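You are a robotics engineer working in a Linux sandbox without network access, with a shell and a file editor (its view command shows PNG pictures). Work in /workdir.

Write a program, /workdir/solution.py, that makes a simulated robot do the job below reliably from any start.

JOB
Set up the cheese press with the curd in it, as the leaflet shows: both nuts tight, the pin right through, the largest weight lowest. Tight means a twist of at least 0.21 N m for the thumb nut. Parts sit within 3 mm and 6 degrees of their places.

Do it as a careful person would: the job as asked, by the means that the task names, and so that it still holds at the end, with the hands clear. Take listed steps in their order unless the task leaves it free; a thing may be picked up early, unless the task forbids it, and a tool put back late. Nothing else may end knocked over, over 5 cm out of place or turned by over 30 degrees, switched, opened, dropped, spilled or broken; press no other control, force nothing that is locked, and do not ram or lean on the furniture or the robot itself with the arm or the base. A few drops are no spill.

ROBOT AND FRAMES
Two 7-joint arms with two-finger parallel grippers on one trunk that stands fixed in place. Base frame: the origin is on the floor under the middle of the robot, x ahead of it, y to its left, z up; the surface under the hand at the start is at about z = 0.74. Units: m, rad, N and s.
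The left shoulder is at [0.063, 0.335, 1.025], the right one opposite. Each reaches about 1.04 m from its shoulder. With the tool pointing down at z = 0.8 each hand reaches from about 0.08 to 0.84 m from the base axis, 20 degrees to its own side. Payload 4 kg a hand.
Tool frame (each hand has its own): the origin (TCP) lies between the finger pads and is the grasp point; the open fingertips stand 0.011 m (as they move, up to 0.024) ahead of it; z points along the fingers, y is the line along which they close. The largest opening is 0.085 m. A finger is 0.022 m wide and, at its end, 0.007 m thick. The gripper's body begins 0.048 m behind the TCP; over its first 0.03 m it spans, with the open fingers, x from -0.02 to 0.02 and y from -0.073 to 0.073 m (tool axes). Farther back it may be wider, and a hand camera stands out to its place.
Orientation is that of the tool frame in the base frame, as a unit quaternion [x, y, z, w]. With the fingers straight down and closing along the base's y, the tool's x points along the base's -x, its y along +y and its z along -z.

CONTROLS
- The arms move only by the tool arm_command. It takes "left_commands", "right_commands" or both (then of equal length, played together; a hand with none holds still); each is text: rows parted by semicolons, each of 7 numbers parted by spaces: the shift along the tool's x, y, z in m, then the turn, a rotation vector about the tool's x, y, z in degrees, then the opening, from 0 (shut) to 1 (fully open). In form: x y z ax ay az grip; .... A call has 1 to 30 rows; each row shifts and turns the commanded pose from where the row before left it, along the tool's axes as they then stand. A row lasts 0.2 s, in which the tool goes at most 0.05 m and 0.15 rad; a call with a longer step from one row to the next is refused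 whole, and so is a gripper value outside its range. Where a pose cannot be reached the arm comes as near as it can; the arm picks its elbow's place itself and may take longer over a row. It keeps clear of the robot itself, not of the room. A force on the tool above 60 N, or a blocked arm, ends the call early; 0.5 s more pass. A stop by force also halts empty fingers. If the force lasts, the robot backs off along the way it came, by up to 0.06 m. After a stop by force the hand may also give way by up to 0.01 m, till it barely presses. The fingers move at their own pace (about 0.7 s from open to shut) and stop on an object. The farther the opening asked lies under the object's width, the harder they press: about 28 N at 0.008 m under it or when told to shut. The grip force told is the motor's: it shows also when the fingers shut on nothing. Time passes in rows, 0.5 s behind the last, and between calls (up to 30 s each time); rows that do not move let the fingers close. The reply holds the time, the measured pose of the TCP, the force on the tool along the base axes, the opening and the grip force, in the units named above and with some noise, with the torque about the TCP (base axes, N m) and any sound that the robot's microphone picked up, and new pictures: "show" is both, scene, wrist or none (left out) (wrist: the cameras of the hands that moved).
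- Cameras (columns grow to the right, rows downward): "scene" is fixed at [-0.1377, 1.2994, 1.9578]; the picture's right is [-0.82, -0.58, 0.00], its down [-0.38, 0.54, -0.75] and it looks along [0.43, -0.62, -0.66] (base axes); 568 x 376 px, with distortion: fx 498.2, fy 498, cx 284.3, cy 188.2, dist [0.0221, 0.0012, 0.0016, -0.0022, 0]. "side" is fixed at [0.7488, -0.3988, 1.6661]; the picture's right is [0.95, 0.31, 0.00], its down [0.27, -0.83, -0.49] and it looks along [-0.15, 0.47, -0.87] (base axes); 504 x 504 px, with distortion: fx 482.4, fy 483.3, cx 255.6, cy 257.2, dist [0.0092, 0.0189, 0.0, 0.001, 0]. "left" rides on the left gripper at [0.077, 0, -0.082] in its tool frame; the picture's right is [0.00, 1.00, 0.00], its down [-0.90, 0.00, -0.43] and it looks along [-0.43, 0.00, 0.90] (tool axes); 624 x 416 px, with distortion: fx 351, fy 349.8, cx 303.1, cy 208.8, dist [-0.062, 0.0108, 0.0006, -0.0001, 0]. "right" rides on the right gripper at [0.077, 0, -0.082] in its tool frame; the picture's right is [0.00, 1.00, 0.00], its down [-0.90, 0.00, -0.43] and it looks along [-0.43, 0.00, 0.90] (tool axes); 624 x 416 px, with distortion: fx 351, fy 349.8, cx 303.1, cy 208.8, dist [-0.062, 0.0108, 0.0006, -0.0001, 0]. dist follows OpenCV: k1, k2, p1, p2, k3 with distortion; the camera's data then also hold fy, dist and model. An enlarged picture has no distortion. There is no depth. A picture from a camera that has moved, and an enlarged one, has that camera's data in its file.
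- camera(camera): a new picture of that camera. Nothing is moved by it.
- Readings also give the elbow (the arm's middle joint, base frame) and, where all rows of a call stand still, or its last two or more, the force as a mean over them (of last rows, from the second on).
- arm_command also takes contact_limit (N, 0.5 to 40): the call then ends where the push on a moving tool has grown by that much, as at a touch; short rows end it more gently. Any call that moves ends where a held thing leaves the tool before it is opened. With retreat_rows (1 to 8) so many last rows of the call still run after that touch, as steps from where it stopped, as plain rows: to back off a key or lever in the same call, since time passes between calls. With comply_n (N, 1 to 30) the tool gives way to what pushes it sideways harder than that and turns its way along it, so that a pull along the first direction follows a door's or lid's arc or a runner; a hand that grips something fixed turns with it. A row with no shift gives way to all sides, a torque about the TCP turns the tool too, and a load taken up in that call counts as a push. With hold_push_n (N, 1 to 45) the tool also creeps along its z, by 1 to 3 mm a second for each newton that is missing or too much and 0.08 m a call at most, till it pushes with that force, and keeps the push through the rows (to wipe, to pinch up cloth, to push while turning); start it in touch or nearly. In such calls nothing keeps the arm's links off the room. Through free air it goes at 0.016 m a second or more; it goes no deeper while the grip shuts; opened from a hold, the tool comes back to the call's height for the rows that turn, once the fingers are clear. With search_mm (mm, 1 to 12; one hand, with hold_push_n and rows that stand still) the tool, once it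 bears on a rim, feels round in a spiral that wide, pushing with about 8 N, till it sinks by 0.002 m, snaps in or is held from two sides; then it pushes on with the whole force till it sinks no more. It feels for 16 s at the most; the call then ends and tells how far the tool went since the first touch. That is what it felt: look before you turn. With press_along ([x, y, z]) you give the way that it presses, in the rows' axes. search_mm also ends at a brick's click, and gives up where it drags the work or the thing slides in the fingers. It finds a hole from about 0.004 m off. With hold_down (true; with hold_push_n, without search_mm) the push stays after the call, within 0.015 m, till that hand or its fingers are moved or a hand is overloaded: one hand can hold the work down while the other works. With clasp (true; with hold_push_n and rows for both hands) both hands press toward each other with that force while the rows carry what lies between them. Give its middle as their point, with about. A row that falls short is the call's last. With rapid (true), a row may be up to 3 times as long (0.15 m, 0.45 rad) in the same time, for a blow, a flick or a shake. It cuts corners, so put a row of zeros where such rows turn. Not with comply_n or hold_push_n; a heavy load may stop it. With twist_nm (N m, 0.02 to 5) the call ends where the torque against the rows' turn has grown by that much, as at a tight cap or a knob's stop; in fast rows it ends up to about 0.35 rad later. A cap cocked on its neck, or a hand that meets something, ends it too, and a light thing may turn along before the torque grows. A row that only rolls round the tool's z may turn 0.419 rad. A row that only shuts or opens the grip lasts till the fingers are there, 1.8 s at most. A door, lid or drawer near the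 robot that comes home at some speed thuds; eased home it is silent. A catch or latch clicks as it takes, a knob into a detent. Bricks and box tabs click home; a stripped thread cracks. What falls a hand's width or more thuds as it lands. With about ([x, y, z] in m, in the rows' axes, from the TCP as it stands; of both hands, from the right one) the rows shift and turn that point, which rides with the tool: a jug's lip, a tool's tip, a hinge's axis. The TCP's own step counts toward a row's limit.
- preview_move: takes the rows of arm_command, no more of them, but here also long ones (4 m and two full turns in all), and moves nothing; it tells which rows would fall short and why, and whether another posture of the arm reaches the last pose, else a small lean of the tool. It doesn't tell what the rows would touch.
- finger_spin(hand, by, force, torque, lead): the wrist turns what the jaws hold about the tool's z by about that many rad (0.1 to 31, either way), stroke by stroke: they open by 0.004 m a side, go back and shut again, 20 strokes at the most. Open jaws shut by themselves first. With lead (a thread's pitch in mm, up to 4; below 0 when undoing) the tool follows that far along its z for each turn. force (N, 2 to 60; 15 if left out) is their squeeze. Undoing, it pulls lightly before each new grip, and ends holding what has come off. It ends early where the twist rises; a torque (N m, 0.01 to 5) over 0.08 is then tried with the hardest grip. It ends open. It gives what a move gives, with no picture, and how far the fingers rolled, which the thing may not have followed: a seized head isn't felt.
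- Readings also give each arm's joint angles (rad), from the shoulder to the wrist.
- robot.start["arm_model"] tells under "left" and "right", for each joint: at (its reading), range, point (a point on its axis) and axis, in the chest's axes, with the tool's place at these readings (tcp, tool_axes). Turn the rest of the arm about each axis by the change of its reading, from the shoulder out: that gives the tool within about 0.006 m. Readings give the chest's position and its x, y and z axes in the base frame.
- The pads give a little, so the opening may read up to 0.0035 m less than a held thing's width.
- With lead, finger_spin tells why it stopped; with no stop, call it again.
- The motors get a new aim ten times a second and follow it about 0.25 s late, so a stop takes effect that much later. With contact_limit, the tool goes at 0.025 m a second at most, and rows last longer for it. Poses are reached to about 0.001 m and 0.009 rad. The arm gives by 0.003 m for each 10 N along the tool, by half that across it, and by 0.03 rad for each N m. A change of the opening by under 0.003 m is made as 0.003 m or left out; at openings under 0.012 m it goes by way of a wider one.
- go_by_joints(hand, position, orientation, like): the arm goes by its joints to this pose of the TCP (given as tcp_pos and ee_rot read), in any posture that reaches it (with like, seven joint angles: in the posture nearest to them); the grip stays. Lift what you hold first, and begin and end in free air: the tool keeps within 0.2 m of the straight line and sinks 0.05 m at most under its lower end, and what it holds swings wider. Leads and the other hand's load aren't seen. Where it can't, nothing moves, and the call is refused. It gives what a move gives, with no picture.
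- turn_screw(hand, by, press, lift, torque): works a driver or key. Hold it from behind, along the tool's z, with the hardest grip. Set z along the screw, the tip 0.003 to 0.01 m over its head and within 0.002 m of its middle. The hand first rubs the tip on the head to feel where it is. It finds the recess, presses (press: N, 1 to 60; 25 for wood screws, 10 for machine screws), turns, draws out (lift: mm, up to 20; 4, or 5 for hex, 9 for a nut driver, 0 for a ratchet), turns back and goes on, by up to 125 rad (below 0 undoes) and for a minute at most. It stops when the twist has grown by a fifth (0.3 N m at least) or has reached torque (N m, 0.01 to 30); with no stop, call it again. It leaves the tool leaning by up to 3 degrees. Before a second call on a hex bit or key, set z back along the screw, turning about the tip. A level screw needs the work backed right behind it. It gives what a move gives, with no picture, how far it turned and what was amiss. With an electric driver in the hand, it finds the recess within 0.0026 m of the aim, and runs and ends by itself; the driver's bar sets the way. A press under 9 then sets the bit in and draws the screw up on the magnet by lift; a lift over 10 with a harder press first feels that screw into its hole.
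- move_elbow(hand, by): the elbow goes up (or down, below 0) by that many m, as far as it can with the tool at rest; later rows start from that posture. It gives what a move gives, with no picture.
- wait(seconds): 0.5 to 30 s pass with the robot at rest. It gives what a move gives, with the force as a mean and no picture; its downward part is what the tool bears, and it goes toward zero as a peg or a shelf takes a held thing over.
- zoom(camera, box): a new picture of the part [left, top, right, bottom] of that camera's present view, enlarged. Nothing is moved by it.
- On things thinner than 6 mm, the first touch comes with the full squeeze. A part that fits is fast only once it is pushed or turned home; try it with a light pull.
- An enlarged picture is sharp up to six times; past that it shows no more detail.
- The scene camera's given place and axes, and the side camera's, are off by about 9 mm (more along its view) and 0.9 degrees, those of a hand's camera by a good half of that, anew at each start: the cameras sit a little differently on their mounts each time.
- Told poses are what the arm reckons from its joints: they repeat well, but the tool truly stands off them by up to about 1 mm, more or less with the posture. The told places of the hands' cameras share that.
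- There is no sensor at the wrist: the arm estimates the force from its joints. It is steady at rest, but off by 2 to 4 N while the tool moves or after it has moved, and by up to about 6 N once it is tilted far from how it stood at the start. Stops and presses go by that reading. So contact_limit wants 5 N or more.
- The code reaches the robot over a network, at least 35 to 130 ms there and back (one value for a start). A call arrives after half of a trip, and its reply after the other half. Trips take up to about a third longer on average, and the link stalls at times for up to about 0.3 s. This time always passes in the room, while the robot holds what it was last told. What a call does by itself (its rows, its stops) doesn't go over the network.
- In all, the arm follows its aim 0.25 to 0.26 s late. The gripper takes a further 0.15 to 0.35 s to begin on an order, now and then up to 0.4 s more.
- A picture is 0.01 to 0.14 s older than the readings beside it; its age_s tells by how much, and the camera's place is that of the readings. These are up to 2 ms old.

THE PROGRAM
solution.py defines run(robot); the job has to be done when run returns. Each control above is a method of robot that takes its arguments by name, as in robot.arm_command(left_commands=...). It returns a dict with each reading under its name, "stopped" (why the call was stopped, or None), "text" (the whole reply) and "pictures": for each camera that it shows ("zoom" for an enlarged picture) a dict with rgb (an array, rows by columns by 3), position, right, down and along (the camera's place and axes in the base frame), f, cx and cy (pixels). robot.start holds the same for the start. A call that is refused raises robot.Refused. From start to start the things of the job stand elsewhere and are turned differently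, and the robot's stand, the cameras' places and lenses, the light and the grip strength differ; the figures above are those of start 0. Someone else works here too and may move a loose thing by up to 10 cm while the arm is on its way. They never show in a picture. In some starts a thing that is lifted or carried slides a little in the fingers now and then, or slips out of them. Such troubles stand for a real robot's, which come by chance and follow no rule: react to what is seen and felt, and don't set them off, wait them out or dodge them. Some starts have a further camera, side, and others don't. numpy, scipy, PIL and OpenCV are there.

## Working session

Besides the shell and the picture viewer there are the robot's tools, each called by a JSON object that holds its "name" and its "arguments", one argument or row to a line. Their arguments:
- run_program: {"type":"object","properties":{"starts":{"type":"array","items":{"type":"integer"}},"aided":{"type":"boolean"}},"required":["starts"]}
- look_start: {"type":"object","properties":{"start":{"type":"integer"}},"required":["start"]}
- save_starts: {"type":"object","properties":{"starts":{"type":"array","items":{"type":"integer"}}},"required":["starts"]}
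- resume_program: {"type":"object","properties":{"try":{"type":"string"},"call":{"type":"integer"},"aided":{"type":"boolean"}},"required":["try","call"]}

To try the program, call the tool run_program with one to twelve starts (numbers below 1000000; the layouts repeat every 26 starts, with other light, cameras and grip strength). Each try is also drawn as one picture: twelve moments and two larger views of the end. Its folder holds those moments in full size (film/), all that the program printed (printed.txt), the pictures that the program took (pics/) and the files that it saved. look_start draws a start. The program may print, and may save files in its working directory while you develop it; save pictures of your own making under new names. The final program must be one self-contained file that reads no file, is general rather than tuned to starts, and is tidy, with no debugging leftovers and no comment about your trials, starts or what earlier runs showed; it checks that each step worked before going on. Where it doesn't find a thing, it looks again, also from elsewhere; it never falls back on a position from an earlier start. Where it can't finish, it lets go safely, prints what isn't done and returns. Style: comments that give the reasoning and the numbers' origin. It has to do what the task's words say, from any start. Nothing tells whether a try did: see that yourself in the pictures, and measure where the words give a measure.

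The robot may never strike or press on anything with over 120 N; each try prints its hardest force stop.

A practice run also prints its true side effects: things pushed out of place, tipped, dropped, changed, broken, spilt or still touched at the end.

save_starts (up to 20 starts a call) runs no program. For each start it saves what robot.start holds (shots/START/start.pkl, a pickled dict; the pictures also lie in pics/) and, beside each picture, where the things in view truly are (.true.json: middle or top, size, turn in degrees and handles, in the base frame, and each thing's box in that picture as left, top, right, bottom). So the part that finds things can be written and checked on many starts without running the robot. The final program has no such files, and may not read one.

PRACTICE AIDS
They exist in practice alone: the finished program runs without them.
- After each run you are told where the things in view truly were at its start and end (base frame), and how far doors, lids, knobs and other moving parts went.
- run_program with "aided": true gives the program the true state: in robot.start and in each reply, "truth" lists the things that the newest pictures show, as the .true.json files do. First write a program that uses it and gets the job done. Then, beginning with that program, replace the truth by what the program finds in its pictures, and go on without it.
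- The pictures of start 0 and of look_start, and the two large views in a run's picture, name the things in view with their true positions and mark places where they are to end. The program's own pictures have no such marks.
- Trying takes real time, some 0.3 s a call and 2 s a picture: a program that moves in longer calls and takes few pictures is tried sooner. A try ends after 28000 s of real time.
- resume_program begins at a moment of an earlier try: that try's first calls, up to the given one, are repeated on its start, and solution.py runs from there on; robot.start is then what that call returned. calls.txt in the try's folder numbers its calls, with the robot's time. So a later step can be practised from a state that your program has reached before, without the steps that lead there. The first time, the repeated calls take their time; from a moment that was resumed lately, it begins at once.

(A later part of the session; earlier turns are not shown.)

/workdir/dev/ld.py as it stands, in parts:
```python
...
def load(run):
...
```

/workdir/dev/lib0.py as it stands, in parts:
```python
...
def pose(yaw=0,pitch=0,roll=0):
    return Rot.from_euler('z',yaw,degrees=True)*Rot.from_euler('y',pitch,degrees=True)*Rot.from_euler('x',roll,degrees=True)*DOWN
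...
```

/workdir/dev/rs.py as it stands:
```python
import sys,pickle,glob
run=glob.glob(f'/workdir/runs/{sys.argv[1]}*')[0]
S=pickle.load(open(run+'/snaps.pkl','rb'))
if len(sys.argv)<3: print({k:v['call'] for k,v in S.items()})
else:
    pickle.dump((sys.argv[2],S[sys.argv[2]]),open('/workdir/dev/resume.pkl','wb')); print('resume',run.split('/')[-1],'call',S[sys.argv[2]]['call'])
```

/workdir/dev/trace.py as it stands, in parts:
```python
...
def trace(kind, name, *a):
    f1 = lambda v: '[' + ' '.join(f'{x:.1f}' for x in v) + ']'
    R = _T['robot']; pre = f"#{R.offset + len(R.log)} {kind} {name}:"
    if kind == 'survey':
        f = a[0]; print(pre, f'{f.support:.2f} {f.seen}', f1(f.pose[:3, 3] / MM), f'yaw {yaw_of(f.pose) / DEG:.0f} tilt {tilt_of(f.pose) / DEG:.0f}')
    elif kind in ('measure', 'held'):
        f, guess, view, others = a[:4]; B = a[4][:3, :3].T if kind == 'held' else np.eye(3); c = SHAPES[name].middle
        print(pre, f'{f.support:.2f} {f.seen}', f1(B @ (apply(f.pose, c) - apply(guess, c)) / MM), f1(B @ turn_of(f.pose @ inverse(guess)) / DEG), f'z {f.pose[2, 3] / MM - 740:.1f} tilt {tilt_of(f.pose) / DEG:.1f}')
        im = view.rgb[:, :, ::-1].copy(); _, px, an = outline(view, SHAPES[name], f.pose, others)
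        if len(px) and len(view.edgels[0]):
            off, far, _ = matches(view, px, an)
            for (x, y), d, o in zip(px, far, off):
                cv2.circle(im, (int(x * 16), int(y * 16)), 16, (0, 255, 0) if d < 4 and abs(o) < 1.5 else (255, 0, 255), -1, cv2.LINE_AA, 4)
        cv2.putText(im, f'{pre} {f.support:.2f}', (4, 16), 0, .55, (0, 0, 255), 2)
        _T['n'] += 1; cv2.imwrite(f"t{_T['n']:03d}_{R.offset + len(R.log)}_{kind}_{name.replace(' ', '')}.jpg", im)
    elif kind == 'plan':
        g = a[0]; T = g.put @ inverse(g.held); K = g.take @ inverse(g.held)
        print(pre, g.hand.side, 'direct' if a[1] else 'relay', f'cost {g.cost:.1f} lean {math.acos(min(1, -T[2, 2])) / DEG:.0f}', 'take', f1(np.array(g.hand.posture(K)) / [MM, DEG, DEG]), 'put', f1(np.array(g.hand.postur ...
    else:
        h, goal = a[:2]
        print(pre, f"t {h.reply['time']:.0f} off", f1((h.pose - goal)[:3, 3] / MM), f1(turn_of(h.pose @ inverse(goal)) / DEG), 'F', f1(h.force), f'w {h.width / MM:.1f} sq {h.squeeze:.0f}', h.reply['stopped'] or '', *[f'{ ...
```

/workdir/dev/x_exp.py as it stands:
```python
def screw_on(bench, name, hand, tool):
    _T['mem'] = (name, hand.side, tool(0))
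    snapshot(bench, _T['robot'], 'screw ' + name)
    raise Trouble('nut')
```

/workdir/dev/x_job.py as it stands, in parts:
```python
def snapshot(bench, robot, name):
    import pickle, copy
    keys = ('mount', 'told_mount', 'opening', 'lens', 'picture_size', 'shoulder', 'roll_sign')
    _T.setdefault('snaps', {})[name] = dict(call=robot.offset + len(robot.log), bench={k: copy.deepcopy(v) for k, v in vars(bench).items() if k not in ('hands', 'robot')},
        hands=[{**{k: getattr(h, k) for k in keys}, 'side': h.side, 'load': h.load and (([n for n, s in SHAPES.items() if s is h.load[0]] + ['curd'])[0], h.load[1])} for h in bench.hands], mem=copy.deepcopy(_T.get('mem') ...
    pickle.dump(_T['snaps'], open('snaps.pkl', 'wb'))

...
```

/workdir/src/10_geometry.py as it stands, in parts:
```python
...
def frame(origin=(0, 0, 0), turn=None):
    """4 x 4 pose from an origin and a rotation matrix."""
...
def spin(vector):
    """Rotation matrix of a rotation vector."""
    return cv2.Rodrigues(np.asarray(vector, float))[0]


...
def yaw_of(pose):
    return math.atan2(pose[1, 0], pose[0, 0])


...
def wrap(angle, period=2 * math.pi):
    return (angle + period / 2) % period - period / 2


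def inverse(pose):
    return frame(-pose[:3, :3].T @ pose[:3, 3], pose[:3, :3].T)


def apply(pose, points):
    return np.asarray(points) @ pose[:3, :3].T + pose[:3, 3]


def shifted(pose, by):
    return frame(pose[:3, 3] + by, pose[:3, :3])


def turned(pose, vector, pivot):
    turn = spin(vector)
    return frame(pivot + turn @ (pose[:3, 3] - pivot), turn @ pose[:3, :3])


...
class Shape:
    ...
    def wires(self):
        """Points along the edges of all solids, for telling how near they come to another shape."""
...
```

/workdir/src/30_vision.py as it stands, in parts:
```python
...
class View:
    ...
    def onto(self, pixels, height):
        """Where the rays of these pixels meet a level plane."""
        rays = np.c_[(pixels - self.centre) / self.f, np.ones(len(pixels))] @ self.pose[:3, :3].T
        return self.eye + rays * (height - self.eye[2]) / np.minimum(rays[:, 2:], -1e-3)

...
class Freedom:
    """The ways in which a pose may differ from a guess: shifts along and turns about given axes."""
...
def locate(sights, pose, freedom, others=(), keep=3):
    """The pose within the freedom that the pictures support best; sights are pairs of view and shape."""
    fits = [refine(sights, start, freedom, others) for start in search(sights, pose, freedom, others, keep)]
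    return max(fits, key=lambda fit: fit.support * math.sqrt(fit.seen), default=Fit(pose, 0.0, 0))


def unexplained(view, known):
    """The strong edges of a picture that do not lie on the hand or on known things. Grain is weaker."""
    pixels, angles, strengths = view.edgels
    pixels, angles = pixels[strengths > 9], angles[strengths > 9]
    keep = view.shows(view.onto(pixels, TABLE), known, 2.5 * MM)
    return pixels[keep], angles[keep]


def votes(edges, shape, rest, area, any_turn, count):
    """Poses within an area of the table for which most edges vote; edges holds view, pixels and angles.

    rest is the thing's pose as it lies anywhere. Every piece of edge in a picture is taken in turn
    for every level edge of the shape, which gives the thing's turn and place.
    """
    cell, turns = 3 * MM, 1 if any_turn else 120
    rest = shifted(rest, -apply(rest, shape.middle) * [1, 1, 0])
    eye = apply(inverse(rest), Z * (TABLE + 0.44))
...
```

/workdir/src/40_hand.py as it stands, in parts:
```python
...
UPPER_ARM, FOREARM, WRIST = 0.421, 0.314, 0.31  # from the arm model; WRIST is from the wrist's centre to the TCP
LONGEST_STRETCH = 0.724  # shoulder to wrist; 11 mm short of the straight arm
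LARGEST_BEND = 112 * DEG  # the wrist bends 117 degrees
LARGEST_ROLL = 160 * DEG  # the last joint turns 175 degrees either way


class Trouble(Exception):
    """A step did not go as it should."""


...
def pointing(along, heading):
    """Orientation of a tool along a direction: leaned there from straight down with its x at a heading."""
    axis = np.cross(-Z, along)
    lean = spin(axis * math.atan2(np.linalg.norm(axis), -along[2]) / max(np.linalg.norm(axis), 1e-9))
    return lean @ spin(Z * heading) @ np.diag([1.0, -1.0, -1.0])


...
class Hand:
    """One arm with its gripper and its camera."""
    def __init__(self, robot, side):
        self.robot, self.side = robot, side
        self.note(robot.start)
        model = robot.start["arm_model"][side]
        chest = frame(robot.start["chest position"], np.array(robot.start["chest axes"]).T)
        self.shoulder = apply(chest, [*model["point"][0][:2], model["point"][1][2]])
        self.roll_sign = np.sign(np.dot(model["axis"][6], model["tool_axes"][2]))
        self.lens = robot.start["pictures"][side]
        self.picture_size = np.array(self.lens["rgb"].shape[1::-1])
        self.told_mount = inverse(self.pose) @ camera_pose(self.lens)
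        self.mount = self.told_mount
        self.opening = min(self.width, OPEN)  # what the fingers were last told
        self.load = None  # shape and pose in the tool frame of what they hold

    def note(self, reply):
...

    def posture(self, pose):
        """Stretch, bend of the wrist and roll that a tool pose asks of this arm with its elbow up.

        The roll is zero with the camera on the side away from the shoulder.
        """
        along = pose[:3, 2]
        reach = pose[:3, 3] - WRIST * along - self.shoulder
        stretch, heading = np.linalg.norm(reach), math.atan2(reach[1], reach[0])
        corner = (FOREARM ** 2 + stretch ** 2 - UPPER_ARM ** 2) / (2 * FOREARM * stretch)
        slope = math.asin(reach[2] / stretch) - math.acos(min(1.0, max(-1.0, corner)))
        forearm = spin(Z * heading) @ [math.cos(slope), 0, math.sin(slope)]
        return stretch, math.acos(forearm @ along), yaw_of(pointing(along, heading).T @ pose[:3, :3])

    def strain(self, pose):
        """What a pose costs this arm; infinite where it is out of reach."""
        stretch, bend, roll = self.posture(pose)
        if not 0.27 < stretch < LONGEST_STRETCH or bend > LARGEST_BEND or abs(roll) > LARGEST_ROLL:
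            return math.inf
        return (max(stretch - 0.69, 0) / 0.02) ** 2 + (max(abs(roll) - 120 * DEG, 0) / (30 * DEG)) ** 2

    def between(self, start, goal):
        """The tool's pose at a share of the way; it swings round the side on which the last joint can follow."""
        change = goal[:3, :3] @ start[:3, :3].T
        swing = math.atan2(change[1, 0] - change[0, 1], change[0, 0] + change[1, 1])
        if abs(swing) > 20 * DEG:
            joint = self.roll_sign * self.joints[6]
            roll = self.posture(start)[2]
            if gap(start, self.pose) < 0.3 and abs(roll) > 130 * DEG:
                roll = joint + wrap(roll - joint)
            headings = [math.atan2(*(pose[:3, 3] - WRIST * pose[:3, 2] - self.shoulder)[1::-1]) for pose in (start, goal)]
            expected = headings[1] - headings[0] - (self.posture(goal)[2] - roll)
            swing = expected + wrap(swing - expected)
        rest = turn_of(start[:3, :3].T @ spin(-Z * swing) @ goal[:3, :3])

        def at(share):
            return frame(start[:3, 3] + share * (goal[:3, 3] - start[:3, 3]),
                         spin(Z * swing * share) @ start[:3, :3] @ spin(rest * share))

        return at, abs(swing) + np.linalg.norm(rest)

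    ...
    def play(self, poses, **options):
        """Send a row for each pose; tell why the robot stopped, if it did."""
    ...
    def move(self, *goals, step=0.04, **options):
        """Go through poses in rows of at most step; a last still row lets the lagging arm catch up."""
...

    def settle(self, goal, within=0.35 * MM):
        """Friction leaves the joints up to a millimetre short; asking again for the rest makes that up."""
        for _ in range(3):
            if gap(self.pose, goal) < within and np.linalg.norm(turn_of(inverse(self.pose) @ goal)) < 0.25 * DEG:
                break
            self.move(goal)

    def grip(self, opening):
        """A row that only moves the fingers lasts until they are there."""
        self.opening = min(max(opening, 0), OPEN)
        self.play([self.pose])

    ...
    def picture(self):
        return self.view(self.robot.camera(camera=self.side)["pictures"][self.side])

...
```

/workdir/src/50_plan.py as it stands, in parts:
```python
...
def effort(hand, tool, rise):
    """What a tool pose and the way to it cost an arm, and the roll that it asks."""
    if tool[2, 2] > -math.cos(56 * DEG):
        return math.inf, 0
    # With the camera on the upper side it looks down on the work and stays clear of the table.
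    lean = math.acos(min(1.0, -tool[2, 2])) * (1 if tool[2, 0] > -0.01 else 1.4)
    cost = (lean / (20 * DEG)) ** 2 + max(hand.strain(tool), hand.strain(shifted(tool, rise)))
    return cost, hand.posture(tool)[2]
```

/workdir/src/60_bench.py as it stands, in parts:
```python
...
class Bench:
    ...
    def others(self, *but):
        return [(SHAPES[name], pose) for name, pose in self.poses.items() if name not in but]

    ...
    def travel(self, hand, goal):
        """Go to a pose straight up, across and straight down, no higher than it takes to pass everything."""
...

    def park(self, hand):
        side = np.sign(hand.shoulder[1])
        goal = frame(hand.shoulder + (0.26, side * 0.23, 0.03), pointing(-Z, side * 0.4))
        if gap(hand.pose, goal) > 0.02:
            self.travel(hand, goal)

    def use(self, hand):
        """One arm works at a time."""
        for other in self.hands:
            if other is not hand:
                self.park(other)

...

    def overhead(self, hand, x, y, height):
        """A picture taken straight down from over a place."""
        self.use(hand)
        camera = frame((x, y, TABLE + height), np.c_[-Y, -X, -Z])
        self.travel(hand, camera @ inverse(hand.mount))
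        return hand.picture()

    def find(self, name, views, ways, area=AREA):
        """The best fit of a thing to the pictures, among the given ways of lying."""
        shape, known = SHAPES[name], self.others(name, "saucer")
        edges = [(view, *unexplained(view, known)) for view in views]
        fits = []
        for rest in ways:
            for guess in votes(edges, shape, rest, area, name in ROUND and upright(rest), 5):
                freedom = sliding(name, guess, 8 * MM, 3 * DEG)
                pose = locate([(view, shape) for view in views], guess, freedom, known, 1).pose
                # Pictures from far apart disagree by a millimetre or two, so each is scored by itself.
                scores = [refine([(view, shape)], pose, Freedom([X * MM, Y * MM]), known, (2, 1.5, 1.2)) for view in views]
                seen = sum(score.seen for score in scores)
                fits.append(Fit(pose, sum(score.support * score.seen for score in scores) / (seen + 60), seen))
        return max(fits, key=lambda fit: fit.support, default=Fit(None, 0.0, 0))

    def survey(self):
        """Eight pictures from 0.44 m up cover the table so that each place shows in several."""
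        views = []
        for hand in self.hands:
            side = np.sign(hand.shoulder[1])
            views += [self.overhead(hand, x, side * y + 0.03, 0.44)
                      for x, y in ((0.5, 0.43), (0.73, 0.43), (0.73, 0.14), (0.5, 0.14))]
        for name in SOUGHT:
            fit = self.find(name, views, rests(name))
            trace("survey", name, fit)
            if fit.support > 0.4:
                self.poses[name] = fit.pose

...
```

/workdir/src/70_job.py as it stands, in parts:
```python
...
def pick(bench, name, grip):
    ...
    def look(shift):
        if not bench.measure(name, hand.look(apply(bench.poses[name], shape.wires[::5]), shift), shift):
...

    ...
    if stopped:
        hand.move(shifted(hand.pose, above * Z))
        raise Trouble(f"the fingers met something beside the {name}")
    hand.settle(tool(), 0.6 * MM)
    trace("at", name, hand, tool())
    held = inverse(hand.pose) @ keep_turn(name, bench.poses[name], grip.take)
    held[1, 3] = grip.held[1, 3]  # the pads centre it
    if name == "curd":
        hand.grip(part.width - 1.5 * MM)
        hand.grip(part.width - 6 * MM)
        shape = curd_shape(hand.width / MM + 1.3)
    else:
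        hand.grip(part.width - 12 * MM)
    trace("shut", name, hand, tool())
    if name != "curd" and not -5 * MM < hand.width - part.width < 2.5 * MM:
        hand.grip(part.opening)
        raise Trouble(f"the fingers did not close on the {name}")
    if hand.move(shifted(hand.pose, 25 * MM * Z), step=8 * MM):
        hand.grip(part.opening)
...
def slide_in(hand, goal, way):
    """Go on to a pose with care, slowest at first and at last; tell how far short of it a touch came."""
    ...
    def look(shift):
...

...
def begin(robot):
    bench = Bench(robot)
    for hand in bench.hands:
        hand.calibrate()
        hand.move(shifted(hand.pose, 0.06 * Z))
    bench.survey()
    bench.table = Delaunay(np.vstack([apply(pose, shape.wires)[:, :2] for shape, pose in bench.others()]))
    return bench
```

```bash
cd /workdir; python - <<'P'
s=open('src/40_hand.py').read()
a=s.index('    def posture(self, pose):'); b=s.index('    def between(')
s=s[:a]+'''    def posture(self, pose):
        """What a tool pose asks of this arm with its elbow up.

        heading is that of the wrist from the shoulder and lean that of the upper arm from the vertical.
        The roll is zero with the camera on the side away from the shoulder.
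        """
        along = pose[:3, 2]
        reach = pose[:3, 3] - WRIST * along - self.shoulder
        stretch, heading = np.linalg.norm(reach), math.atan2(reach[1], reach[0])
        rise = math.asin(reach[2] / stretch)
        at_shoulder, at_wrist = (math.acos(np.clip((a * a + stretch ** 2 - b * b) / (2 * a * stretch), -1, 1))
                                 for a, b in ((UPPER_ARM, FOREARM), (FOREARM, UPPER_ARM)))
        forearm = spin(Z * heading) @ [math.cos(rise - at_wrist), 0, math.sin(rise - at_wrist)]
        return Posture(stretch, heading, math.pi / 2 - rise - at_shoulder, at_shoulder + at_wrist,
                       math.acos(forearm @ along), yaw_of(pointing(along, heading).T @ pose[:3, :3]))

    def strain(self, pose):
        """What a pose costs this arm; infinite where it is out of reach.

        With the upper arm upright the first and third joints line up, and the shoulder may flip over.
        """
        stretch, _, lean, _, bend, roll = self.posture(pose)
        if not 0.27 < stretch < LONGEST_STRETCH or lean < 5 * DEG or bend > LARGEST_BEND or abs(roll) > LARGEST_ROLL:
            return math.inf
        excess = [(stretch - 0.69) / 0.02, (20 * DEG - lean) / (10 * DEG), (abs(roll) - 120 * DEG) / (30 * DEG)]
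        return float(np.sum(np.maximum(excess, 0) ** 2))

'''+s[b:]
s=s.replace('''            roll = self.posture(start)[2]
''','''            before, after = self.posture(start), self.posture(goal)
            roll = before.roll
''')
s=s.replace('''            headings = [math.atan2(*(pose[:3, 3] - WRIST * pose[:3, 2] - self.shoulder)[1::-1]) for pose in (start, goal)]
            expected = headings[1] - headings[0] - (self.posture(goal)[2] - roll)
''','''            expected = after.heading - before.heading - (after.roll - roll)
''')
s=s.replace('''class Trouble(Exception):''','''Posture = collections.namedtuple("Posture", "stretch heading lean elbow bend roll")


class Trouble(Exception):''').replace('either way\n\n\nPosture','either way\n\nPosture')
s=s.replace('''    def settle(''','''    def unwind(self, goal):
        """Go to a pose in free air by the joints, ending with the elbow up and the shoulder untwisted."""
        posture = self.posture(goal)
        like = [-posture.heading, posture.lean, 0, posture.elbow, 0, posture.bend, self.roll_sign * posture.roll]
        self.note(self.robot.go_by_joints(hand=self.side, position=goal[:3, 3].tolist(), like=[float(v) for v in like],
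                                          orientation=Rotation.from_matrix(goal[:3, :3]).as_quat().tolist()))

    def settle(''')
open('src/40_hand.py','w').write(s)
s=open('src/50_plan.py').read().replace('hand.posture(tool)[2]','hand.posture(tool).roll'); open('src/50_plan.py','w').write(s)
s=open('dev/trace.py').read().replace("np.array(g.hand.posture(K)) / [MM, DEG, DEG]","np.array(g.hand.posture(K))[[0,4,5]] / [MM, DEG, DEG]").replace("np.array(g.hand.posture(T)) / [MM, DEG, DEG]","np.array(g.hand.posture(T))[[0,4,5]] / [MM, DEG, DEG]"); open('dev/trace.py','w').write(s)

s=open('src/60_bench.py').read()
a=s.index('    def park(self'); b=s.index('    def use(self')
s=s[:a]+'''    def park(self, hand):
        if gap(hand.pose, hand.home) > 0.02:
            self.travel(hand, hand.home)

'''+s[b:]
a=s.index('    def overhead('); b=s.index('    def find(')
s=s[:a]+'''    def overhead(self, hand, x, y, height):
        """Bring the camera over a place, looking as nearly straight down as is easy for the arm."""
        def tool(pitch):
            camera = frame((x + height * math.tan(pitch), y, TABLE + height), spin(Y * pitch) @ np.c_[-Y, -X, -Z])
            return camera @ inverse(hand.mount)

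        self.use(hand)
        self.travel(hand, tool(min(np.arange(-25, 26, 5) * DEG, key=lambda pitch: hand.strain(tool(pitch)) + abs(pitch))))

'''+s[b:]
s=s.replace('''        shape, known = SHAPES[name], self.others(name, "saucer")
        edges = [(view, *unexplained(view, known)) for view in views]
        fits = []
''','''        shape, known = SHAPES[name], self.others(name, "saucer")
        # The curd stands on its saucer and the pin may lie on its holder, so these must not explain them away.
        edges = [(view, *unexplained(view, self.others(name, "saucer", "holder" if name == "pin" else name)))
                 for view in views]
        if name == "pin" and (head := red_spot(views)) is not None:
            area = (head[:2] - 0.04, head[:2] + 0.04)
        if name == "leaflet":  # it stands behind the base
            area = ((self.poses["base"][0, 3] + 0.1, area[0][1]), area[1])
        fits = []
''')
s=s.replace('''            views += [self.overhead(hand, x, side * y + 0.03, 0.44)
                      for x, y in ((0.5, 0.43), (0.73, 0.43), (0.73, 0.14), (0.5, 0.14))]
''','''            for x, y in ((0.47, 0.43), (0.73, 0.43), (0.73, 0.14), (0.47, 0.14)):
                self.overhead(hand, x, side * y + 0.03, 0.44)
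                views.append(hand.picture())
''')
open('src/60_bench.py','w').write(s)
s=open('src/40_hand.py').read()
s=s.replace('''        self.lens = robot''','''        outward = np.sign(self.shoulder[1])
        self.home = frame(self.shoulder + (0.38, outward * 0.21, 0.03), pointing(-Z, outward * 0.4))  # out of the way
        self.lens = robot''')
open('src/40_hand.py','w').write(s)
s=open('src/30_vision.py').read()
s=s.replace('''def votes(''','''def red_spot(views):
    """Where on the table the pin's head is. Nothing else has more red in it than green and blue together."""
    places = []
    for view in views:
        red, green, blue = cv2.split(cv2.GaussianBlur(view.rgb.astype(np.float32), (0, 0), 1.2))
        _, _, stats, centres = cv2.connectedComponentsWithStats((red > 1.05 * (green + blue + 20)).astype(np.uint8))
        places += [(size, view.onto(centre[None], TABLE + 12 * MM)[0]) for size, centre in zip(stats[1:, 4], centres[1:])]
    # The leaflet shows it too, but smaller and in a different place from each eye.
    return max((place for size, place in places if size > 15), default=None,
               key=lambda place: sum(size for size, other in places if np.linalg.norm(other - place) < 0.02))


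def votes(''')
open('src/30_vision.py','w').write(s)
s=open('src/70_job.py').read()
s=s.replace('''        hand.grip(part.width - 1.5 * MM)
        hand.grip(part.width - 6 * MM)
''','''        hand.grip(part.width - 7 * MM)
        hand.note(hand.robot.wait(seconds=1.5))
''')
s=s.replace('''        hand.move(shifted(hand.pose, 0.06 * Z))
''','''        hand.move(shifted(hand.pose, 0.05 * Z))
        hand.unwind(hand.home)
''')
open('src/70_job.py','w').write(s)
s=open('dev/x_job.py').read().replace("'roll_sign')","'roll_sign', 'home')"); open('dev/x_job.py','w').write(s)
P
python - <<'P'
import sys; sys.path.insert(0,'/workdir/dev')
exec(open('/workdir/dev/geo.py').read())
d,p=load('016')
class R: start=d['start']
for side in ('left','right'):
    H=Hand(R,side); print(H.roll_sign, d['start']['arm_model'][side]['axis'][0])
    for i in (13,24,32,37):
        r=d['log'][i][2]; H.note(r); print(side,H.joints,np.array(H.posture(H.pose)))
P
```

```text
1.0 [0.0, 0.0, -1.0]
left [ 0.19  0.55 -0.21  1.15  0.3   1.05 -0.45] [ 0.62 -0.3   0.54  1.16  1.03 -0.31]
left [-0.36  0.1   0.41  1.74 -0.04  1.32  0.37] [0.49 0.72 0.1  1.72 1.32 0.32]
left [ 0.    0.67 -0.06  1.96  0.08  0.51  1.18] [ 0.42 -0.05  0.66  1.97  0.51  1.26]
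left [ 0.32  1.   -0.2   1.05  0.16  1.11  1.31] [ 0.64 -0.4   0.99  1.06  1.11  1.41]
-1.0 [0.0, 0.0, 1.0]
right [-0.64  0.1   0.09  1.73 -0.01  1.31  0.34] [ 0.48 -0.73  0.1   1.73  1.31 -0.32]
right [ 0.61  0.13 -0.08  1.76  0.37  0.93 -0.86] [0.48 0.68 0.13 1.76 0.92 0.68]
right [-0.14  0.1   0.66  1.74 -0.07  1.32  0.41] [ 0.49 -0.72  0.1   1.72  1.32 -0.32]
right [-0.14  0.1   0.66  1.74 -0.07  1.32  0.41] [ 0.49 -0.72  0.1   1.72  1.32 -0.32]
```

```bash
cd /workdir; python - <<'P'
s=open('src/40_hand.py').read()
s=s.replace('''        self.roll_sign = np.sign(np.dot(model["axis"][6], model["tool_axes"][2]))
''','''        self.heading_sign = np.sign(model["axis"][0][2])  # the arms are mirror images
        self.roll_sign = np.sign(np.dot(model["axis"][6], model["tool_axes"][2]))
''')
s=s.replace('''        posture = self.posture(goal)
        like = [-posture.heading, posture.lean, 0, posture.elbow, 0, posture.bend, self.roll_sign * posture.roll]
''','''        _, heading, lean, elbow, bend, roll = self.posture(goal)
        like = [self.heading_sign * heading, lean, 0, elbow, 0, bend, self.roll_sign * roll]
''')
open('src/40_hand.py','w').write(s)
s=open('dev/x_job.py').read().replace("'home')","'home', 'heading_sign')"); open('dev/x_job.py','w').write(s)
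P
dev/b
```

```text
1484 solution.py
```

{"name": "run_program", "arguments": {
  "starts": [2,19]
}}

```text
start 2: the program ran to its end; ended at 224 s after 128 calls; force stops 0; side effects: curd rail is still touched; picture: runs/024_start2/film.png
truly, at the start (base frame, m): cheese press base middle [0.686, 0.037, 0.812], turned -92.0 degrees; whey dish middle [0.619, 0.29, 0.749], turned 108.0 degrees; cheese mould middle [0.536, 0.42, 0.769], turned 120.0 degrees; round of curd middle [0.762, 0.324, 0.766], turned -99.0 degrees; wooden follower middle [0.876, 0.459, 0.754], turned 47.0 degrees; head rail middle [0.503, 0.083, 0.772], turned 90.0 degrees; press plunger middle [0.837, -0.143, 0.771], turned 158.0 degrees; press arm middle [0.579, 0.027, 0.769], turned -92.0 degrees; pivot pin middle [0.684, -0.288, 0.755], turned -60.0 degrees; large iron weight middle [0.575, -0.335, 0.746], turned 90.0 degrees; middle iron weight middle [0.544, -0.212, 0.746], turned -99.0 degrees; small iron weight middle [0.475, -0.25, 0.746], turned -52.0 degrees; thumb nut middle [0.49, 0.269, 0.747], turned 135.0 degrees; thumb nut middle [0.517, -0.143, 0.747], turned 96.0 degrees; pin holder middle [0.694, -0.236, 0.753], turned -95.0 degrees; curd saucer middle [0.762, 0.324, 0.747], turned -99.0 degrees
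truly, at the end (base frame, m): cheese press base middle [0.686, 0.037, 0.812], turned -92.0 degrees; whey dish middle [0.686, 0.056, 0.764], turned 107.0 degrees; cheese mould middle [0.686, 0.056, 0.788], turned 88.0 degrees; round of curd middle [0.688, 0.055, 0.785], turned -116.0 degrees; wooden follower middle [0.687, 0.056, 0.82], turned -30.0 degrees; head rail middle [0.684, 0.017, 0.96], turned -92.0 degrees; press plunger middle [0.837, -0.143, 0.771], turned 158.0 degrees; press arm middle [0.579, 0.027, 0.769], turned -92.0 degrees; pivot pin middle [0.684, -0.288, 0.755], turned -60.0 degrees; large iron weight middle [0.575, -0.335, 0.746], turned 90.0 degrees; middle iron weight middle [0.544, -0.212, 0.746], turned -99.0 degrees; small iron weight middle [0.475, -0.25, 0.746], turned -52.0 degrees; thumb nut middle [0.49, 0.269, 0.747], turned 135.0 degrees; thumb nut middle [0.517, -0.143, 0.747], turned 96.0 degrees; leaflet middle [0.992, 0.055, 0.873], turned -92.0 degrees; pin holder middle [0.694, -0.236, 0.753], turned -95.0 degrees
.0 1.3] [-0.1 0.0 0.1] F [-0.5 -0.5 3.5] w 66.5 sq 24  1.3
#69 measure mould: 0.78 708 [0.5 -0.1 0.0] [0.0 0.0 0.0] z 19.0 tilt 0.0
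#69 plan curd: left direct cost 0.3 lean 8 take [670.3 61.9 31.2] put [653.3 59.7 24.6]
#72 measure curd: 0.86 347 [0.4 0.1 0.0] [0.0 0.0 0.0] z 5.0 tilt 0.0
#74 measure curd: 0.91 382 [0.3 -0.1 0.0] [0.0 0.0 0.0] z 5.0 tilt 0.0
#78 at curd: t 148 off [0.5 0.0 -0.9] [-0.0 0.4 0.0] F [1.0 0.4 -0.6] w 72.5 sq 0 
#80 shut curd: t 153 off [0.5 0.0 -0.7] [0.1 0.2 0.0] F [-0.5 -1.0 0.8] w 49.7 sq 3 
#83 held curd: 0.70 365 [-1.7 -0.0 5.3] [-0.1 0.5 -0.0] z 115.8 tilt 0.6
#83 measure mould: 0.70 692 [-0.2 -0.5 0.0] [0.0 0.0 0.0] z 19.0 tilt 0.0
#85 held curd: 0.67 362 [0.2 -0.0 -0.4] [0.0 -0.1 -0.0] z 89.8 tilt 0.1
#89 over curd: t 165 off [0.1 -0.8 0.7] [-0.1 -0.0 0.0] F [0.6 -0.2 0.1] w 49.2 sq 3 
#90 in curd: t 168 off [0.6 1.0 -0.4] [0.5 -0.1 0.1] F [0.8 1.0 -1.6] w 49.2 sq 3  -0.4
#93 measure curd: 0.64 202 [1.9 0.4 0.0] [0.0 0.0 0.0] z 24.0 tilt 0.0
#93 plan follower: left direct cost 4.2 lean 23 take [706.7 52.8 10.5] put [627.6 54.7 62.2]
#96 measure follower: 0.97 339 [0.8 0.4 0.0] [0.0 0.0 0.0] z 0.0 tilt 0.0
#98 measure follower: 0.83 375 [0.1 -0.2 0.0] [0.0 0.0 0.0] z 0.0 tilt 0.0
#100 at follower: t 182 off [-0.4 -0.3 -0.1] [-0.1 0.1 0.1] F [0.0 -0.7 0.4] w 42.1 sq 0 
#101 shut follower: t 183 off [-0.3 -0.4 1.6] [-0.0 -0.3 0.2] F [-0.7 -0.3 2.4] w 26.0 sq 26 
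#104 held follower: 0.76 309 [-1.1 0.0 1.1] [-0.0 -0.4 -0.0] z 117.2 tilt 0.6
#104 measure mould: 0.65 708 [0.1 0.4 0.0] [0.0 0.0 0.0] z 19.0 tilt 0.0
#106 held follower: 0.82 308 [-0.1 -0.0 0.0] [-0.0 -0.0 -0.0] z 90.0 tilt 0.2
#110 over follower: t 195 off [-0.5 -0.0 -0.4] [-0.1 -0.2 0.2] F [0.5 0.2 -1.7] w 26.0 sq 25 
#111 in follower: t 198 off [0.4 0.6 0.2] [-0.0 0.3 -0.4] F [0.8 0.2 -0.6] w 26.0 sq 25  0.2
#114 measure follower: 0.91 431 [-0.2 0.5 0.0] [0.0 0.0 0.0] z 66.0 tilt 0.0
#114 plan rail: left direct cost 2.5 lean 8 take [542.1 49.1 55.0] put [675.5 75.3 -104.4]
#117 measure rail: 0.83 589 [-0.1 0.3 0.0] [0.0 0.0 -0.1] z 0.0 tilt 0.0
#119 measure rail: 0.82 437 [0.2 -0.6 0.0] [0.0 0.0 0.1] z 0.0 tilt 0.0
#123 at rail: t 213 off [0.1 -0.6 0.2] [0.2 0.0 0.5] F [0.5 -0.2 0.2] w 48.8 sq 0 
#124 shut rail: t 214 off [-0.0 -0.6 0.2] [0.2 0.0 0.5] F [0.4 -0.1 0.2] w 32.0 sq 25 
#128 held rail: 0.77 309 [-0.1 -0.4 -0.2] [-0.3 -0.1 0.0] z 187.3 tilt 0.3
#128 measure base: 0.67 13 [3.6 1.2 0.0] [0.0 0.0 2.1] z 0.0 tilt 0.0
TROUBLE the base is not where it was

start 19: the program ran to its end; ended at 251 s after 155 calls; force stops 0; side effects: curd nut1 is still touched; picture: runs/024_start19/film.png
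truly, at the start (base frame, m): cheese press base middle [0.591, 0.068, 0.812], turned -89.0 degrees; whey dish middle [0.43, 0.298, 0.749], turned -109.0 degrees; cheese mould middle [0.508, 0.432, 0.769], turned -152.0 degrees; round of curd middle [0.646, 0.33, 0.766], turned -88.0 degrees; wooden follower middle [0.725, 0.497, 0.754], turned 39.0 degrees; head rail middle [0.421, 0.078, 0.772], turned -86.0 degrees; press plunger middle [0.722, 0.068, 0.771], turned 133.0 degrees; press arm middle [0.48, 0.047, 0.769], turned -90.0 degrees; pivot pin middle [0.723, -0.26, 0.747], turned 88.0 degrees; large iron weight middle [0.594, -0.369, 0.746], turned -68.0 degrees; middle iron weight middle [0.558, -0.239, 0.746], turned -150.0 degrees; small iron weight middle [0.469, -0.288, 0.746], turned 111.0 degrees; thumb nut middle [0.359, 0.079, 0.747], turned -35.0 degrees; thumb nut middle [0.571, -0.131, 0.747], turned -126.0 degrees; curd saucer middle [0.646, 0.33, 0.747], turned -88.0 degrees; pin holder middle [0.652, -0.21, 0.753], turned -90.0 degrees
truly, at the end (base frame, m): cheese press base middle [0.591, 0.068, 0.812], turned -89.0 degrees; whey dish middle [0.591, 0.087, 0.764], turned -123.0 degrees; cheese mould middle [0.592, 0.087, 0.788], turned 164.0 degrees; round of curd middle [0.592, 0.087, 0.785], turned -114.0 degrees; wooden follower middle [0.592, 0.087, 0.82], turned -5.0 degrees; head rail middle [0.59, 0.116, 0.887], turned -89.0 degrees; press plunger middle [0.722, 0.068, 0.771], turned 133.0 degrees; press arm middle [0.48, 0.047, 0.769], turned -90.0 degrees; pivot pin middle [0.723, -0.26, 0.747], turned 88.0 degrees; large iron weight middle [0.594, -0.369, 0.746], turned -68.0 degrees; middle iron weight middle [0.558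, -0.239, 0.746], turned -150.0 degrees; small iron weight middle [0.469, -0.288, 0.746], turned 111.0 degrees; thumb nut middle [0.359, 0.079, 0.747], turned -35.0 degrees; thumb nut middle [0.59, 0.152, 0.896], turned -95.0 degrees; curd saucer middle [0.646, 0.33, 0.747], turned -88.0 degrees; leaflet middle [0.874, 0.086, 0.873], turned -93.0 degrees
89.0 71.5 74.2] put [598.6 60.5 79.5]
#96 measure follower: 0.94 434 [-0.5 -1.1 0.0] [0.0 0.0 0.0] z 0.0 tilt 0.0
#98 measure follower: 0.92 393 [0.2 -0.1 0.0] [0.0 0.0 0.0] z 0.0 tilt 0.0
#102 at follower: t 181 off [0.6 -0.3 0.0] [0.0 0.0 -0.0] F [-0.4 -0.9 0.1] w 42.5 sq 0 
#103 shut follower: t 182 off [0.6 -0.3 0.0] [0.0 0.0 -0.0] F [-0.3 -0.9 0.1] w 25.7 sq 22 
#106 held follower: 0.83 276 [-0.2 -0.0 -0.3] [-0.1 -0.3 0.0] z 139.3 tilt 0.6
#106 measure mould: 0.63 708 [-0.0 0.0 0.0] [0.0 0.0 0.0] z 19.0 tilt 0.0
#108 held follower: 0.89 276 [0.1 -0.0 -0.1] [0.2 0.1 0.0] z 88.8 tilt 0.3
#112 over follower: t 194 off [-0.3 -0.3 0.1] [-0.2 0.2 -0.1] F [0.3 -0.4 0.2] w 25.7 sq 22 
#113 in follower: t 196 off [0.3 0.1 0.1] [-0.0 -0.1 -0.1] F [-1.0 -1.1 2.9] w 25.7 sq 22  0.1
#116 measure follower: 0.93 420 [0.4 0.0 0.0] [0.0 0.0 0.0] z 66.0 tilt 0.0
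#116 plan rail: left direct cost 0.0 lean 0 take [429.7 30.0 53.0] put [589.0 62.9 69.1]
#119 measure rail: 0.86 359 [0.7 -0.2 0.0] [0.0 0.0 -0.2] z 0.0 tilt 0.0
#121 measure rail: 0.85 279 [0.1 0.7 0.0] [0.0 0.0 -0.1] z 0.0 tilt 0.0
#125 at rail: t 211 off [0.2 0.7 0.0] [-0.2 0.2 0.2] F [0.5 0.1 0.6] w 48.4 sq 0 
#126 shut rail: t 212 off [0.2 0.7 0.1] [-0.2 0.2 0.2] F [0.5 -0.1 1.5] w 32.0 sq 22 
#129 held rail: 0.79 165 [0.6 0.0 0.1] [-0.2 -0.2 0.0] z 260.1 tilt 0.5
#129 measure base: 0.84 611 [-0.8 0.5 0.0] [0.0 0.0 -0.0] z 0.0 tilt 0.0
#131 held rail: 0.79 165 [-0.0 -0.1 0.1] [-0.1 -0.2 0.0] z 156.0 tilt 0.1
#132 over rail: t 220 off [-0.0 -0.0 0.3] [0.1 -0.0 0.1] F [-0.6 -1.1 1.1] w 32.0 sq 22 
#133 in rail: t 224 off [-0.2 -0.0 1.2] [0.1 -0.0 0.1] F [0.4 -0.2 2.6] w 32.0 sq 22  1.2
#136 measure rail: 0.81 306 [0.3 0.3 0.0] [0.0 0.0 0.1] z 115.0 tilt 0.0
#136 plan first nut: left direct cost 0.3 lean 0 take [688.9 70.5 47.9] put [587.1 64.1 40.7]
#139 measure first nut: 0.85 323 [1.1 -0.4 0.0] [0.0 0.0 0.0] z 0.0 tilt 0.0
#141 measure first nut: 0.85 325 [0.0 0.3 0.0] [0.0 0.0 0.0] z 0.0 tilt 0.0
#145 at first nut: t 238 off [0.1 -0.3 0.8] [0.2 -0.1 0.2] F [0.3 -0.9 0.3] w 39.8 sq 0 
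#146 shut first nut: t 240 off [-0.2 0.7 -0.1] [0.2 -0.2 -0.3] F [0.0 -1.0 0.4] w 27.7 sq 22 
#149 held first nut: 0.80 287 [0.8 -0.1 -0.6] [0.3 -0.5 -0.0] z 218.1 tilt 0.5
#149 measure base: 0.83 150 [0.3 -0.2 0.0] [0.0 0.0 0.0] z 0.0 tilt 0.0
#151 held first nut: 0.84 287 [-0.0 -0.0 0.1] [-0.1 0.1 0.0] z 156.1 tilt 0.3
#155 over first nut: t 251 off [0.2 0.3 -0.5] [0.3 -0.3 -0.3] F [-0.2 -0.1 0.5] w 27.7 sq 22 
TROUBLE nut
```

```bash
cd /workdir; cat >> dev/x_exp.py <<'E'

def experiment(bench, name):
    name, side, seat = _T['mem']; hand = [h for h in bench.hands if h.side == side][0]
    def show(tag):
        print(tag, f"t{hand.reply['time']:.0f}", np.round((hand.pose - seat)[:3, 3] / MM, 1), f"yaw {wrap(yaw_of(hand.pose) - yaw_of(bench.poses['base'])) / DEG:.1f}", 'F', hand.force, 'T', hand.torque, f'w{hand.width / MM:.1f} {hand.squeeze:.0f}', hand.reply['stopped'] or '', [l for l in hand.reply['text'].split('\n') if not l.startswith(('left', 'right', 'chest', 'time', 'stopped'))] or '')
    show('start')
    slide_in(hand, shifted(seat, 8 * MM * Z), -Z); show('down')
    hand.look(apply(hand.pose @ hand.load[1], hand.load[0].wires[::5]), 8 * MM)
    def turn(a, **o):
        n = math.ceil(abs(a) / 0.3); p = hand.pose
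        hand.play([turned(p, -Z * a * (k + 1) / n, p[:3, 3]) for k in range(n)] + [turned(p, -Z * a, p[:3, 3])], **o)
    y = wrap(yaw_of(hand.pose) - yaw_of(bench.poses['base']), math.pi)
    turn(y + 45 * DEG, hold_push_n=4, twist_nm=0.3); show('first')
    for k in range(8):
        hand.grip(37 * MM); show('  open')
        turn(-90 * DEG)
        hand.grip(15 * MM); show('  shut')
        turn(90 * DEG, hold_push_n=4, twist_nm=0.3); show(f'turn {k}')
    hand.look(apply(hand.pose @ hand.load[1], hand.load[0].wires[::5]), 8 * MM)
E
dev/b; python dev/rs.py 024_start19 "screw first nut"
```

```text
1503 solution.py
resume 024_start19 call 155
```

{"name": "resume_program", "arguments": {
  "try": "024_start19",
  "call": 155
}}

```text
start 19: the program ran to its end; ended at 321 s after 36 calls; force stops 0; side effects: curd rail is still touched; curd nut1 is still touched; picture: runs/025_start19/film.png
truly, at the start (base frame, m): cheese press base middle [0.591, 0.068, 0.812], turned -89.0 degrees; whey dish middle [0.43, 0.298, 0.749], turned -109.0 degrees; cheese mould middle [0.508, 0.432, 0.769], turned -152.0 degrees; round of curd middle [0.646, 0.33, 0.766], turned -88.0 degrees; wooden follower middle [0.725, 0.497, 0.754], turned 39.0 degrees; head rail middle [0.421, 0.078, 0.772], turned -86.0 degrees; press plunger middle [0.722, 0.068, 0.771], turned 133.0 degrees; press arm middle [0.48, 0.047, 0.769], turned -90.0 degrees; pivot pin middle [0.723, -0.26, 0.747], turned 88.0 degrees; large iron weight middle [0.594, -0.369, 0.746], turned -68.0 degrees; middle iron weight middle [0.558, -0.239, 0.746], turned -150.0 degrees; small iron weight middle [0.469, -0.288, 0.746], turned 111.0 degrees; thumb nut middle [0.359, 0.079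, 0.747], turned -35.0 degrees; thumb nut middle [0.571, -0.131, 0.747], turned -126.0 degrees; curd saucer middle [0.646, 0.33, 0.747], turned -88.0 degrees; pin holder middle [0.652, -0.21, 0.753], turned -90.0 degrees
truly, at the end (base frame, m): cheese press base middle [0.591, 0.068, 0.812], turned -89.0 degrees; whey dish middle [0.591, 0.087, 0.764], turned -123.0 degrees; cheese mould middle [0.592, 0.087, 0.788], turned 164.0 degrees; round of curd middle [0.592, 0.087, 0.785], turned -114.0 degrees; wooden follower middle [0.592, 0.087, 0.82], turned -5.0 degrees; head rail middle [0.589, 0.115, 0.887], turned -89.0 degrees; press plunger middle [0.722, 0.068, 0.771], turned 133.0 degrees; press arm middle [0.48, 0.047, 0.769], turned -90.0 degrees; pivot pin middle [0.723, -0.26, 0.747], turned 88.0 degrees; large iron weight middle [0.594, -0.369, 0.746], turned -68.0 degrees; middle iron weight middle [0.558, -0.239, 0.746], turned -150.0 degrees; small iron weight middle [0.469, -0.288, 0.746], turned 111.0 degrees; thumb nut middle [0.359, 0.079, 0.747], turned -35.0 degrees; thumb nut middle [0.59, 0.152, 0.881], turned -157.0 degrees; curd saucer middle [0.646, 0.33, 0.747], turned -88.0 degrees; leaflet middle [0.874, 0.086, 0.873], turned -93.0 degrees
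start t251 [ 0.2  0.1 19.5] yaw 29.8 F [-0.2 -0.1  0.5] T [-0.01 -0.06  0.14] w27.7 22  
down t253 [-0.3 -0.5  8.2] yaw 30.3 F [ 0.3 -1.1  2.1] T [0.11 0.04 0.33] w27.7 22  
first t256 [ 0.7 -0.4  6.7] yaw -45.0 F [2.6 0.4 3.8] T [ 0.04 -0.02  0.21] w27.3 22  
  open t257 [-0.1 -0.6  5.4] yaw -45.0 F [ 0.9 -0.6  1.3] T [0.02 0.07 0.11] w37.4 0  
  shut t260 [-0.4 -0.1  5.8] yaw 45.1 F [ 0.5 -1.3  0.7] T [ 0.14 -0.03  0.11] w27.3 22  
turn 0 t263 [-0.3 -0.8  4.3] yaw -44.8 F [ 2.4 -1.5  3.6] T [-0.12  0.09  0.02] w26.1 21  
  open t264 [-0.6 -0.5  2.8] yaw -44.7 F [ 0.5 -0.7  1.6] T [ 0.04 -0.07  0.16] w37.1 0  
  shut t267 [-0.2 -0.3  3.3] yaw 45.0 F [ 0.5 -1.7  0.6] T [0.13 0.01 0.05] w26.1 22  
turn 1 t270 [ 0.1 -0.6  2.9] yaw -45.3 F [-0.2 -0.2  3.5] T [-0.03 -0.03  0.07] w26.1 22  
  open t272 [-0.1 -0.5  1.2] yaw -44.8 F [ 0.1 -0.4  1.7] T [-0.01  0.    0.08] w37.1 0  
  shut t275 [ 0.2 -0.6  1.4] yaw 45.1 F [-0.9 -0.1  0.8] T [-0.17 -0.09  0.18] w26.1 21  
turn 2 t278 [-0.3 -1.   1. ] yaw -44.8 F [ 2.5 -1.8  3.2] T [-0.06  0.09  0.15] w25.7 22  
  open t279 [-0.2 -0.5 -0.7] yaw -44.9 F [ 0.1 -0.1  1.5] T [-0.06  0.04  0.13] w36.7 0  
  shut t282 [-0.4 -0.1 -0.1] yaw 45.1 F [ 0.2 -1.4  2.4] T [ 0.13 -0.13  0.  ] w25.7 22  
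turn 3 t287 [ 0.3 -0.3 -0.6] yaw -45.2 F [-0.6  0.3  3.1] T [-0.19 -0.05  0.04] w25.7 21  
  open t288 [-0.2 -0.6 -2.5] yaw -45.2 F [ 0.5 -0.4  1.1] T [-0.08  0.04  0.09] w36.7 0  
  shut t292 [-0.4 -0.4 -1.8] yaw 45.0 F [1.1 0.5 2. ] T [0.01 0.   0.08] w25.7 22  
turn 4 t295 [-0.1 -0.8 -2.2] yaw -45.0 F [-0.9  0.6  5.1] T [-0.08  0.02  0.09] w25.7 22  
  open t296 [-0.1 -0.8 -2.2] yaw -45.2 F [-0.1  0.3  0.9] T [-0.11  0.02  0.08] w36.7 0  
  shut t300 [ 0.2 -0.6 -2.4] yaw 45.0 F [-0.3 -1.   2.1] T [0.12 0.07 0.06] w25.7 21  
turn 5 t303 [-0.2 -0.8 -2.5] yaw -45.2 F [ 1.3 -1.4  4.6] T [-0.17 -0.11  0.08] w25.7 22  
  open t304 [-0.2 -0.9 -2.6] yaw -45.3 F [ 0.6 -0.7  0.8] T [0.04 0.04 0.07] w36.7 0  
  shut t308 [ 0.1  0.1 -2.5] yaw 45.1 F [ 1.6 -0.3  2.5] T [ 0.07  0.12 -0.05] w25.7 22  
turn 6 t312 [ 0.4 -0.2 -2.7] yaw -45.0 F [ 0.7 -0.3  4.6] T [0.06 0.01 0.12] w25.7 22  
  open t314 [ 0.4 -0.2 -2.7] yaw -45.0 F [-0.2 -1.   0.6] T [ 0.06 -0.02  0.08] w36.7 0  
  shut t318 [-0.1 -0.2 -2.4] yaw 45.1 F [0.  0.3 3.1] T [ 0.04 -0.11  0.01] w25.7 22  
turn 7 t321 [ 0.3 -0.3 -2.5] yaw -45.0 F [ 1.8 -0.3  3.6] T [ 0.12 -0.16  0.07] w25.7 22
```

```bash
cd /workdir; cat > dev/x_exp.py <<'E'
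def screw_on(bench, name, hand, tool):
    _T['mem'] = (name, hand.side, tool(0))
    snapshot(bench, _T['robot'], 'screw ' + name)
    raise Trouble('nut')

def experiment(bench, name):
    name, side, seat = _T['mem']; hand = [h for h in bench.hands if h.side == side][0]
    def show(tag):
        print(tag, f"t{hand.reply['time']:.0f}", np.round((hand.pose - seat)[:3, 3] / MM, 1), f"yaw {wrap(yaw_of(hand.pose) - yaw_of(bench.poses['base'])) / DEG:.1f}", 'F', hand.force, 'T', hand.torque, f'w{hand.width / MM:.1f} {hand.squeeze:.0f}', hand.reply['stopped'] or '', [l for l in hand.reply['text'].split('\n') if not l.startswith(('left', 'right', 'chest', 'time', 'stopped'))] or '')
    show('start')
    slide_in(hand, shifted(seat, 5 * MM * Z), -Z); show('down')
    nut = hand.pose @ hand.load[1]; hand.load = None
    hand.grip(37 * MM)
    def height():
        view = hand.look(apply(nut, SHAPES[name].wires[::5]), 8 * MM)
        f = locate([(view, SHAPES[name])], nut, Freedom([Z * 6 * MM, X * .5 * MM, Y * .5 * MM]), bench.others()); trace('measure', name, f, nut, view, bench.others())
    height()
    mid = turned(seat, -Z * wrap(yaw_of(seat) - yaw_of(bench.poses['base']), math.pi), seat[:3, 3])
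    def at(a, z): return shifted(turned(mid, Z * a * DEG, mid[:3, 3]), Z * z * MM)
    z = 7.5
    for k in range(32):
        hand.play([at(wrap(yaw_of(hand.pose) - yaw_of(mid)) / DEG * (1 - j / 5) + 45 * j / 5, z) for j in (1, 2, 3, 4, 5, 5)], rapid=True)
        if k % 4 == 3: height()
        hand.grip(15 * MM)
        if k > 19: show('  shut')
        stop = hand.play([at(45 - 90 * j / 11, z - 0.31 * j / 11) for j in (*range(1, 12), 11)], twist_nm=0.25); z -= 0.31
        if k > 19 or stop or k < 3: show(f'turn {k}')
        if stop:
            for j in range(2): hand.note(hand.robot.wait(seconds=1)); show('  wait')
        hand.grip(37 * MM)
        if stop: show('  open'); break
    height()
    hand.move(shifted(hand.pose, 0.05 * Z))
E
dev/b; python dev/rs.py 024_start19 "screw first nut"
```

```text
1513 solution.py
resume 024_start19 call 155
```

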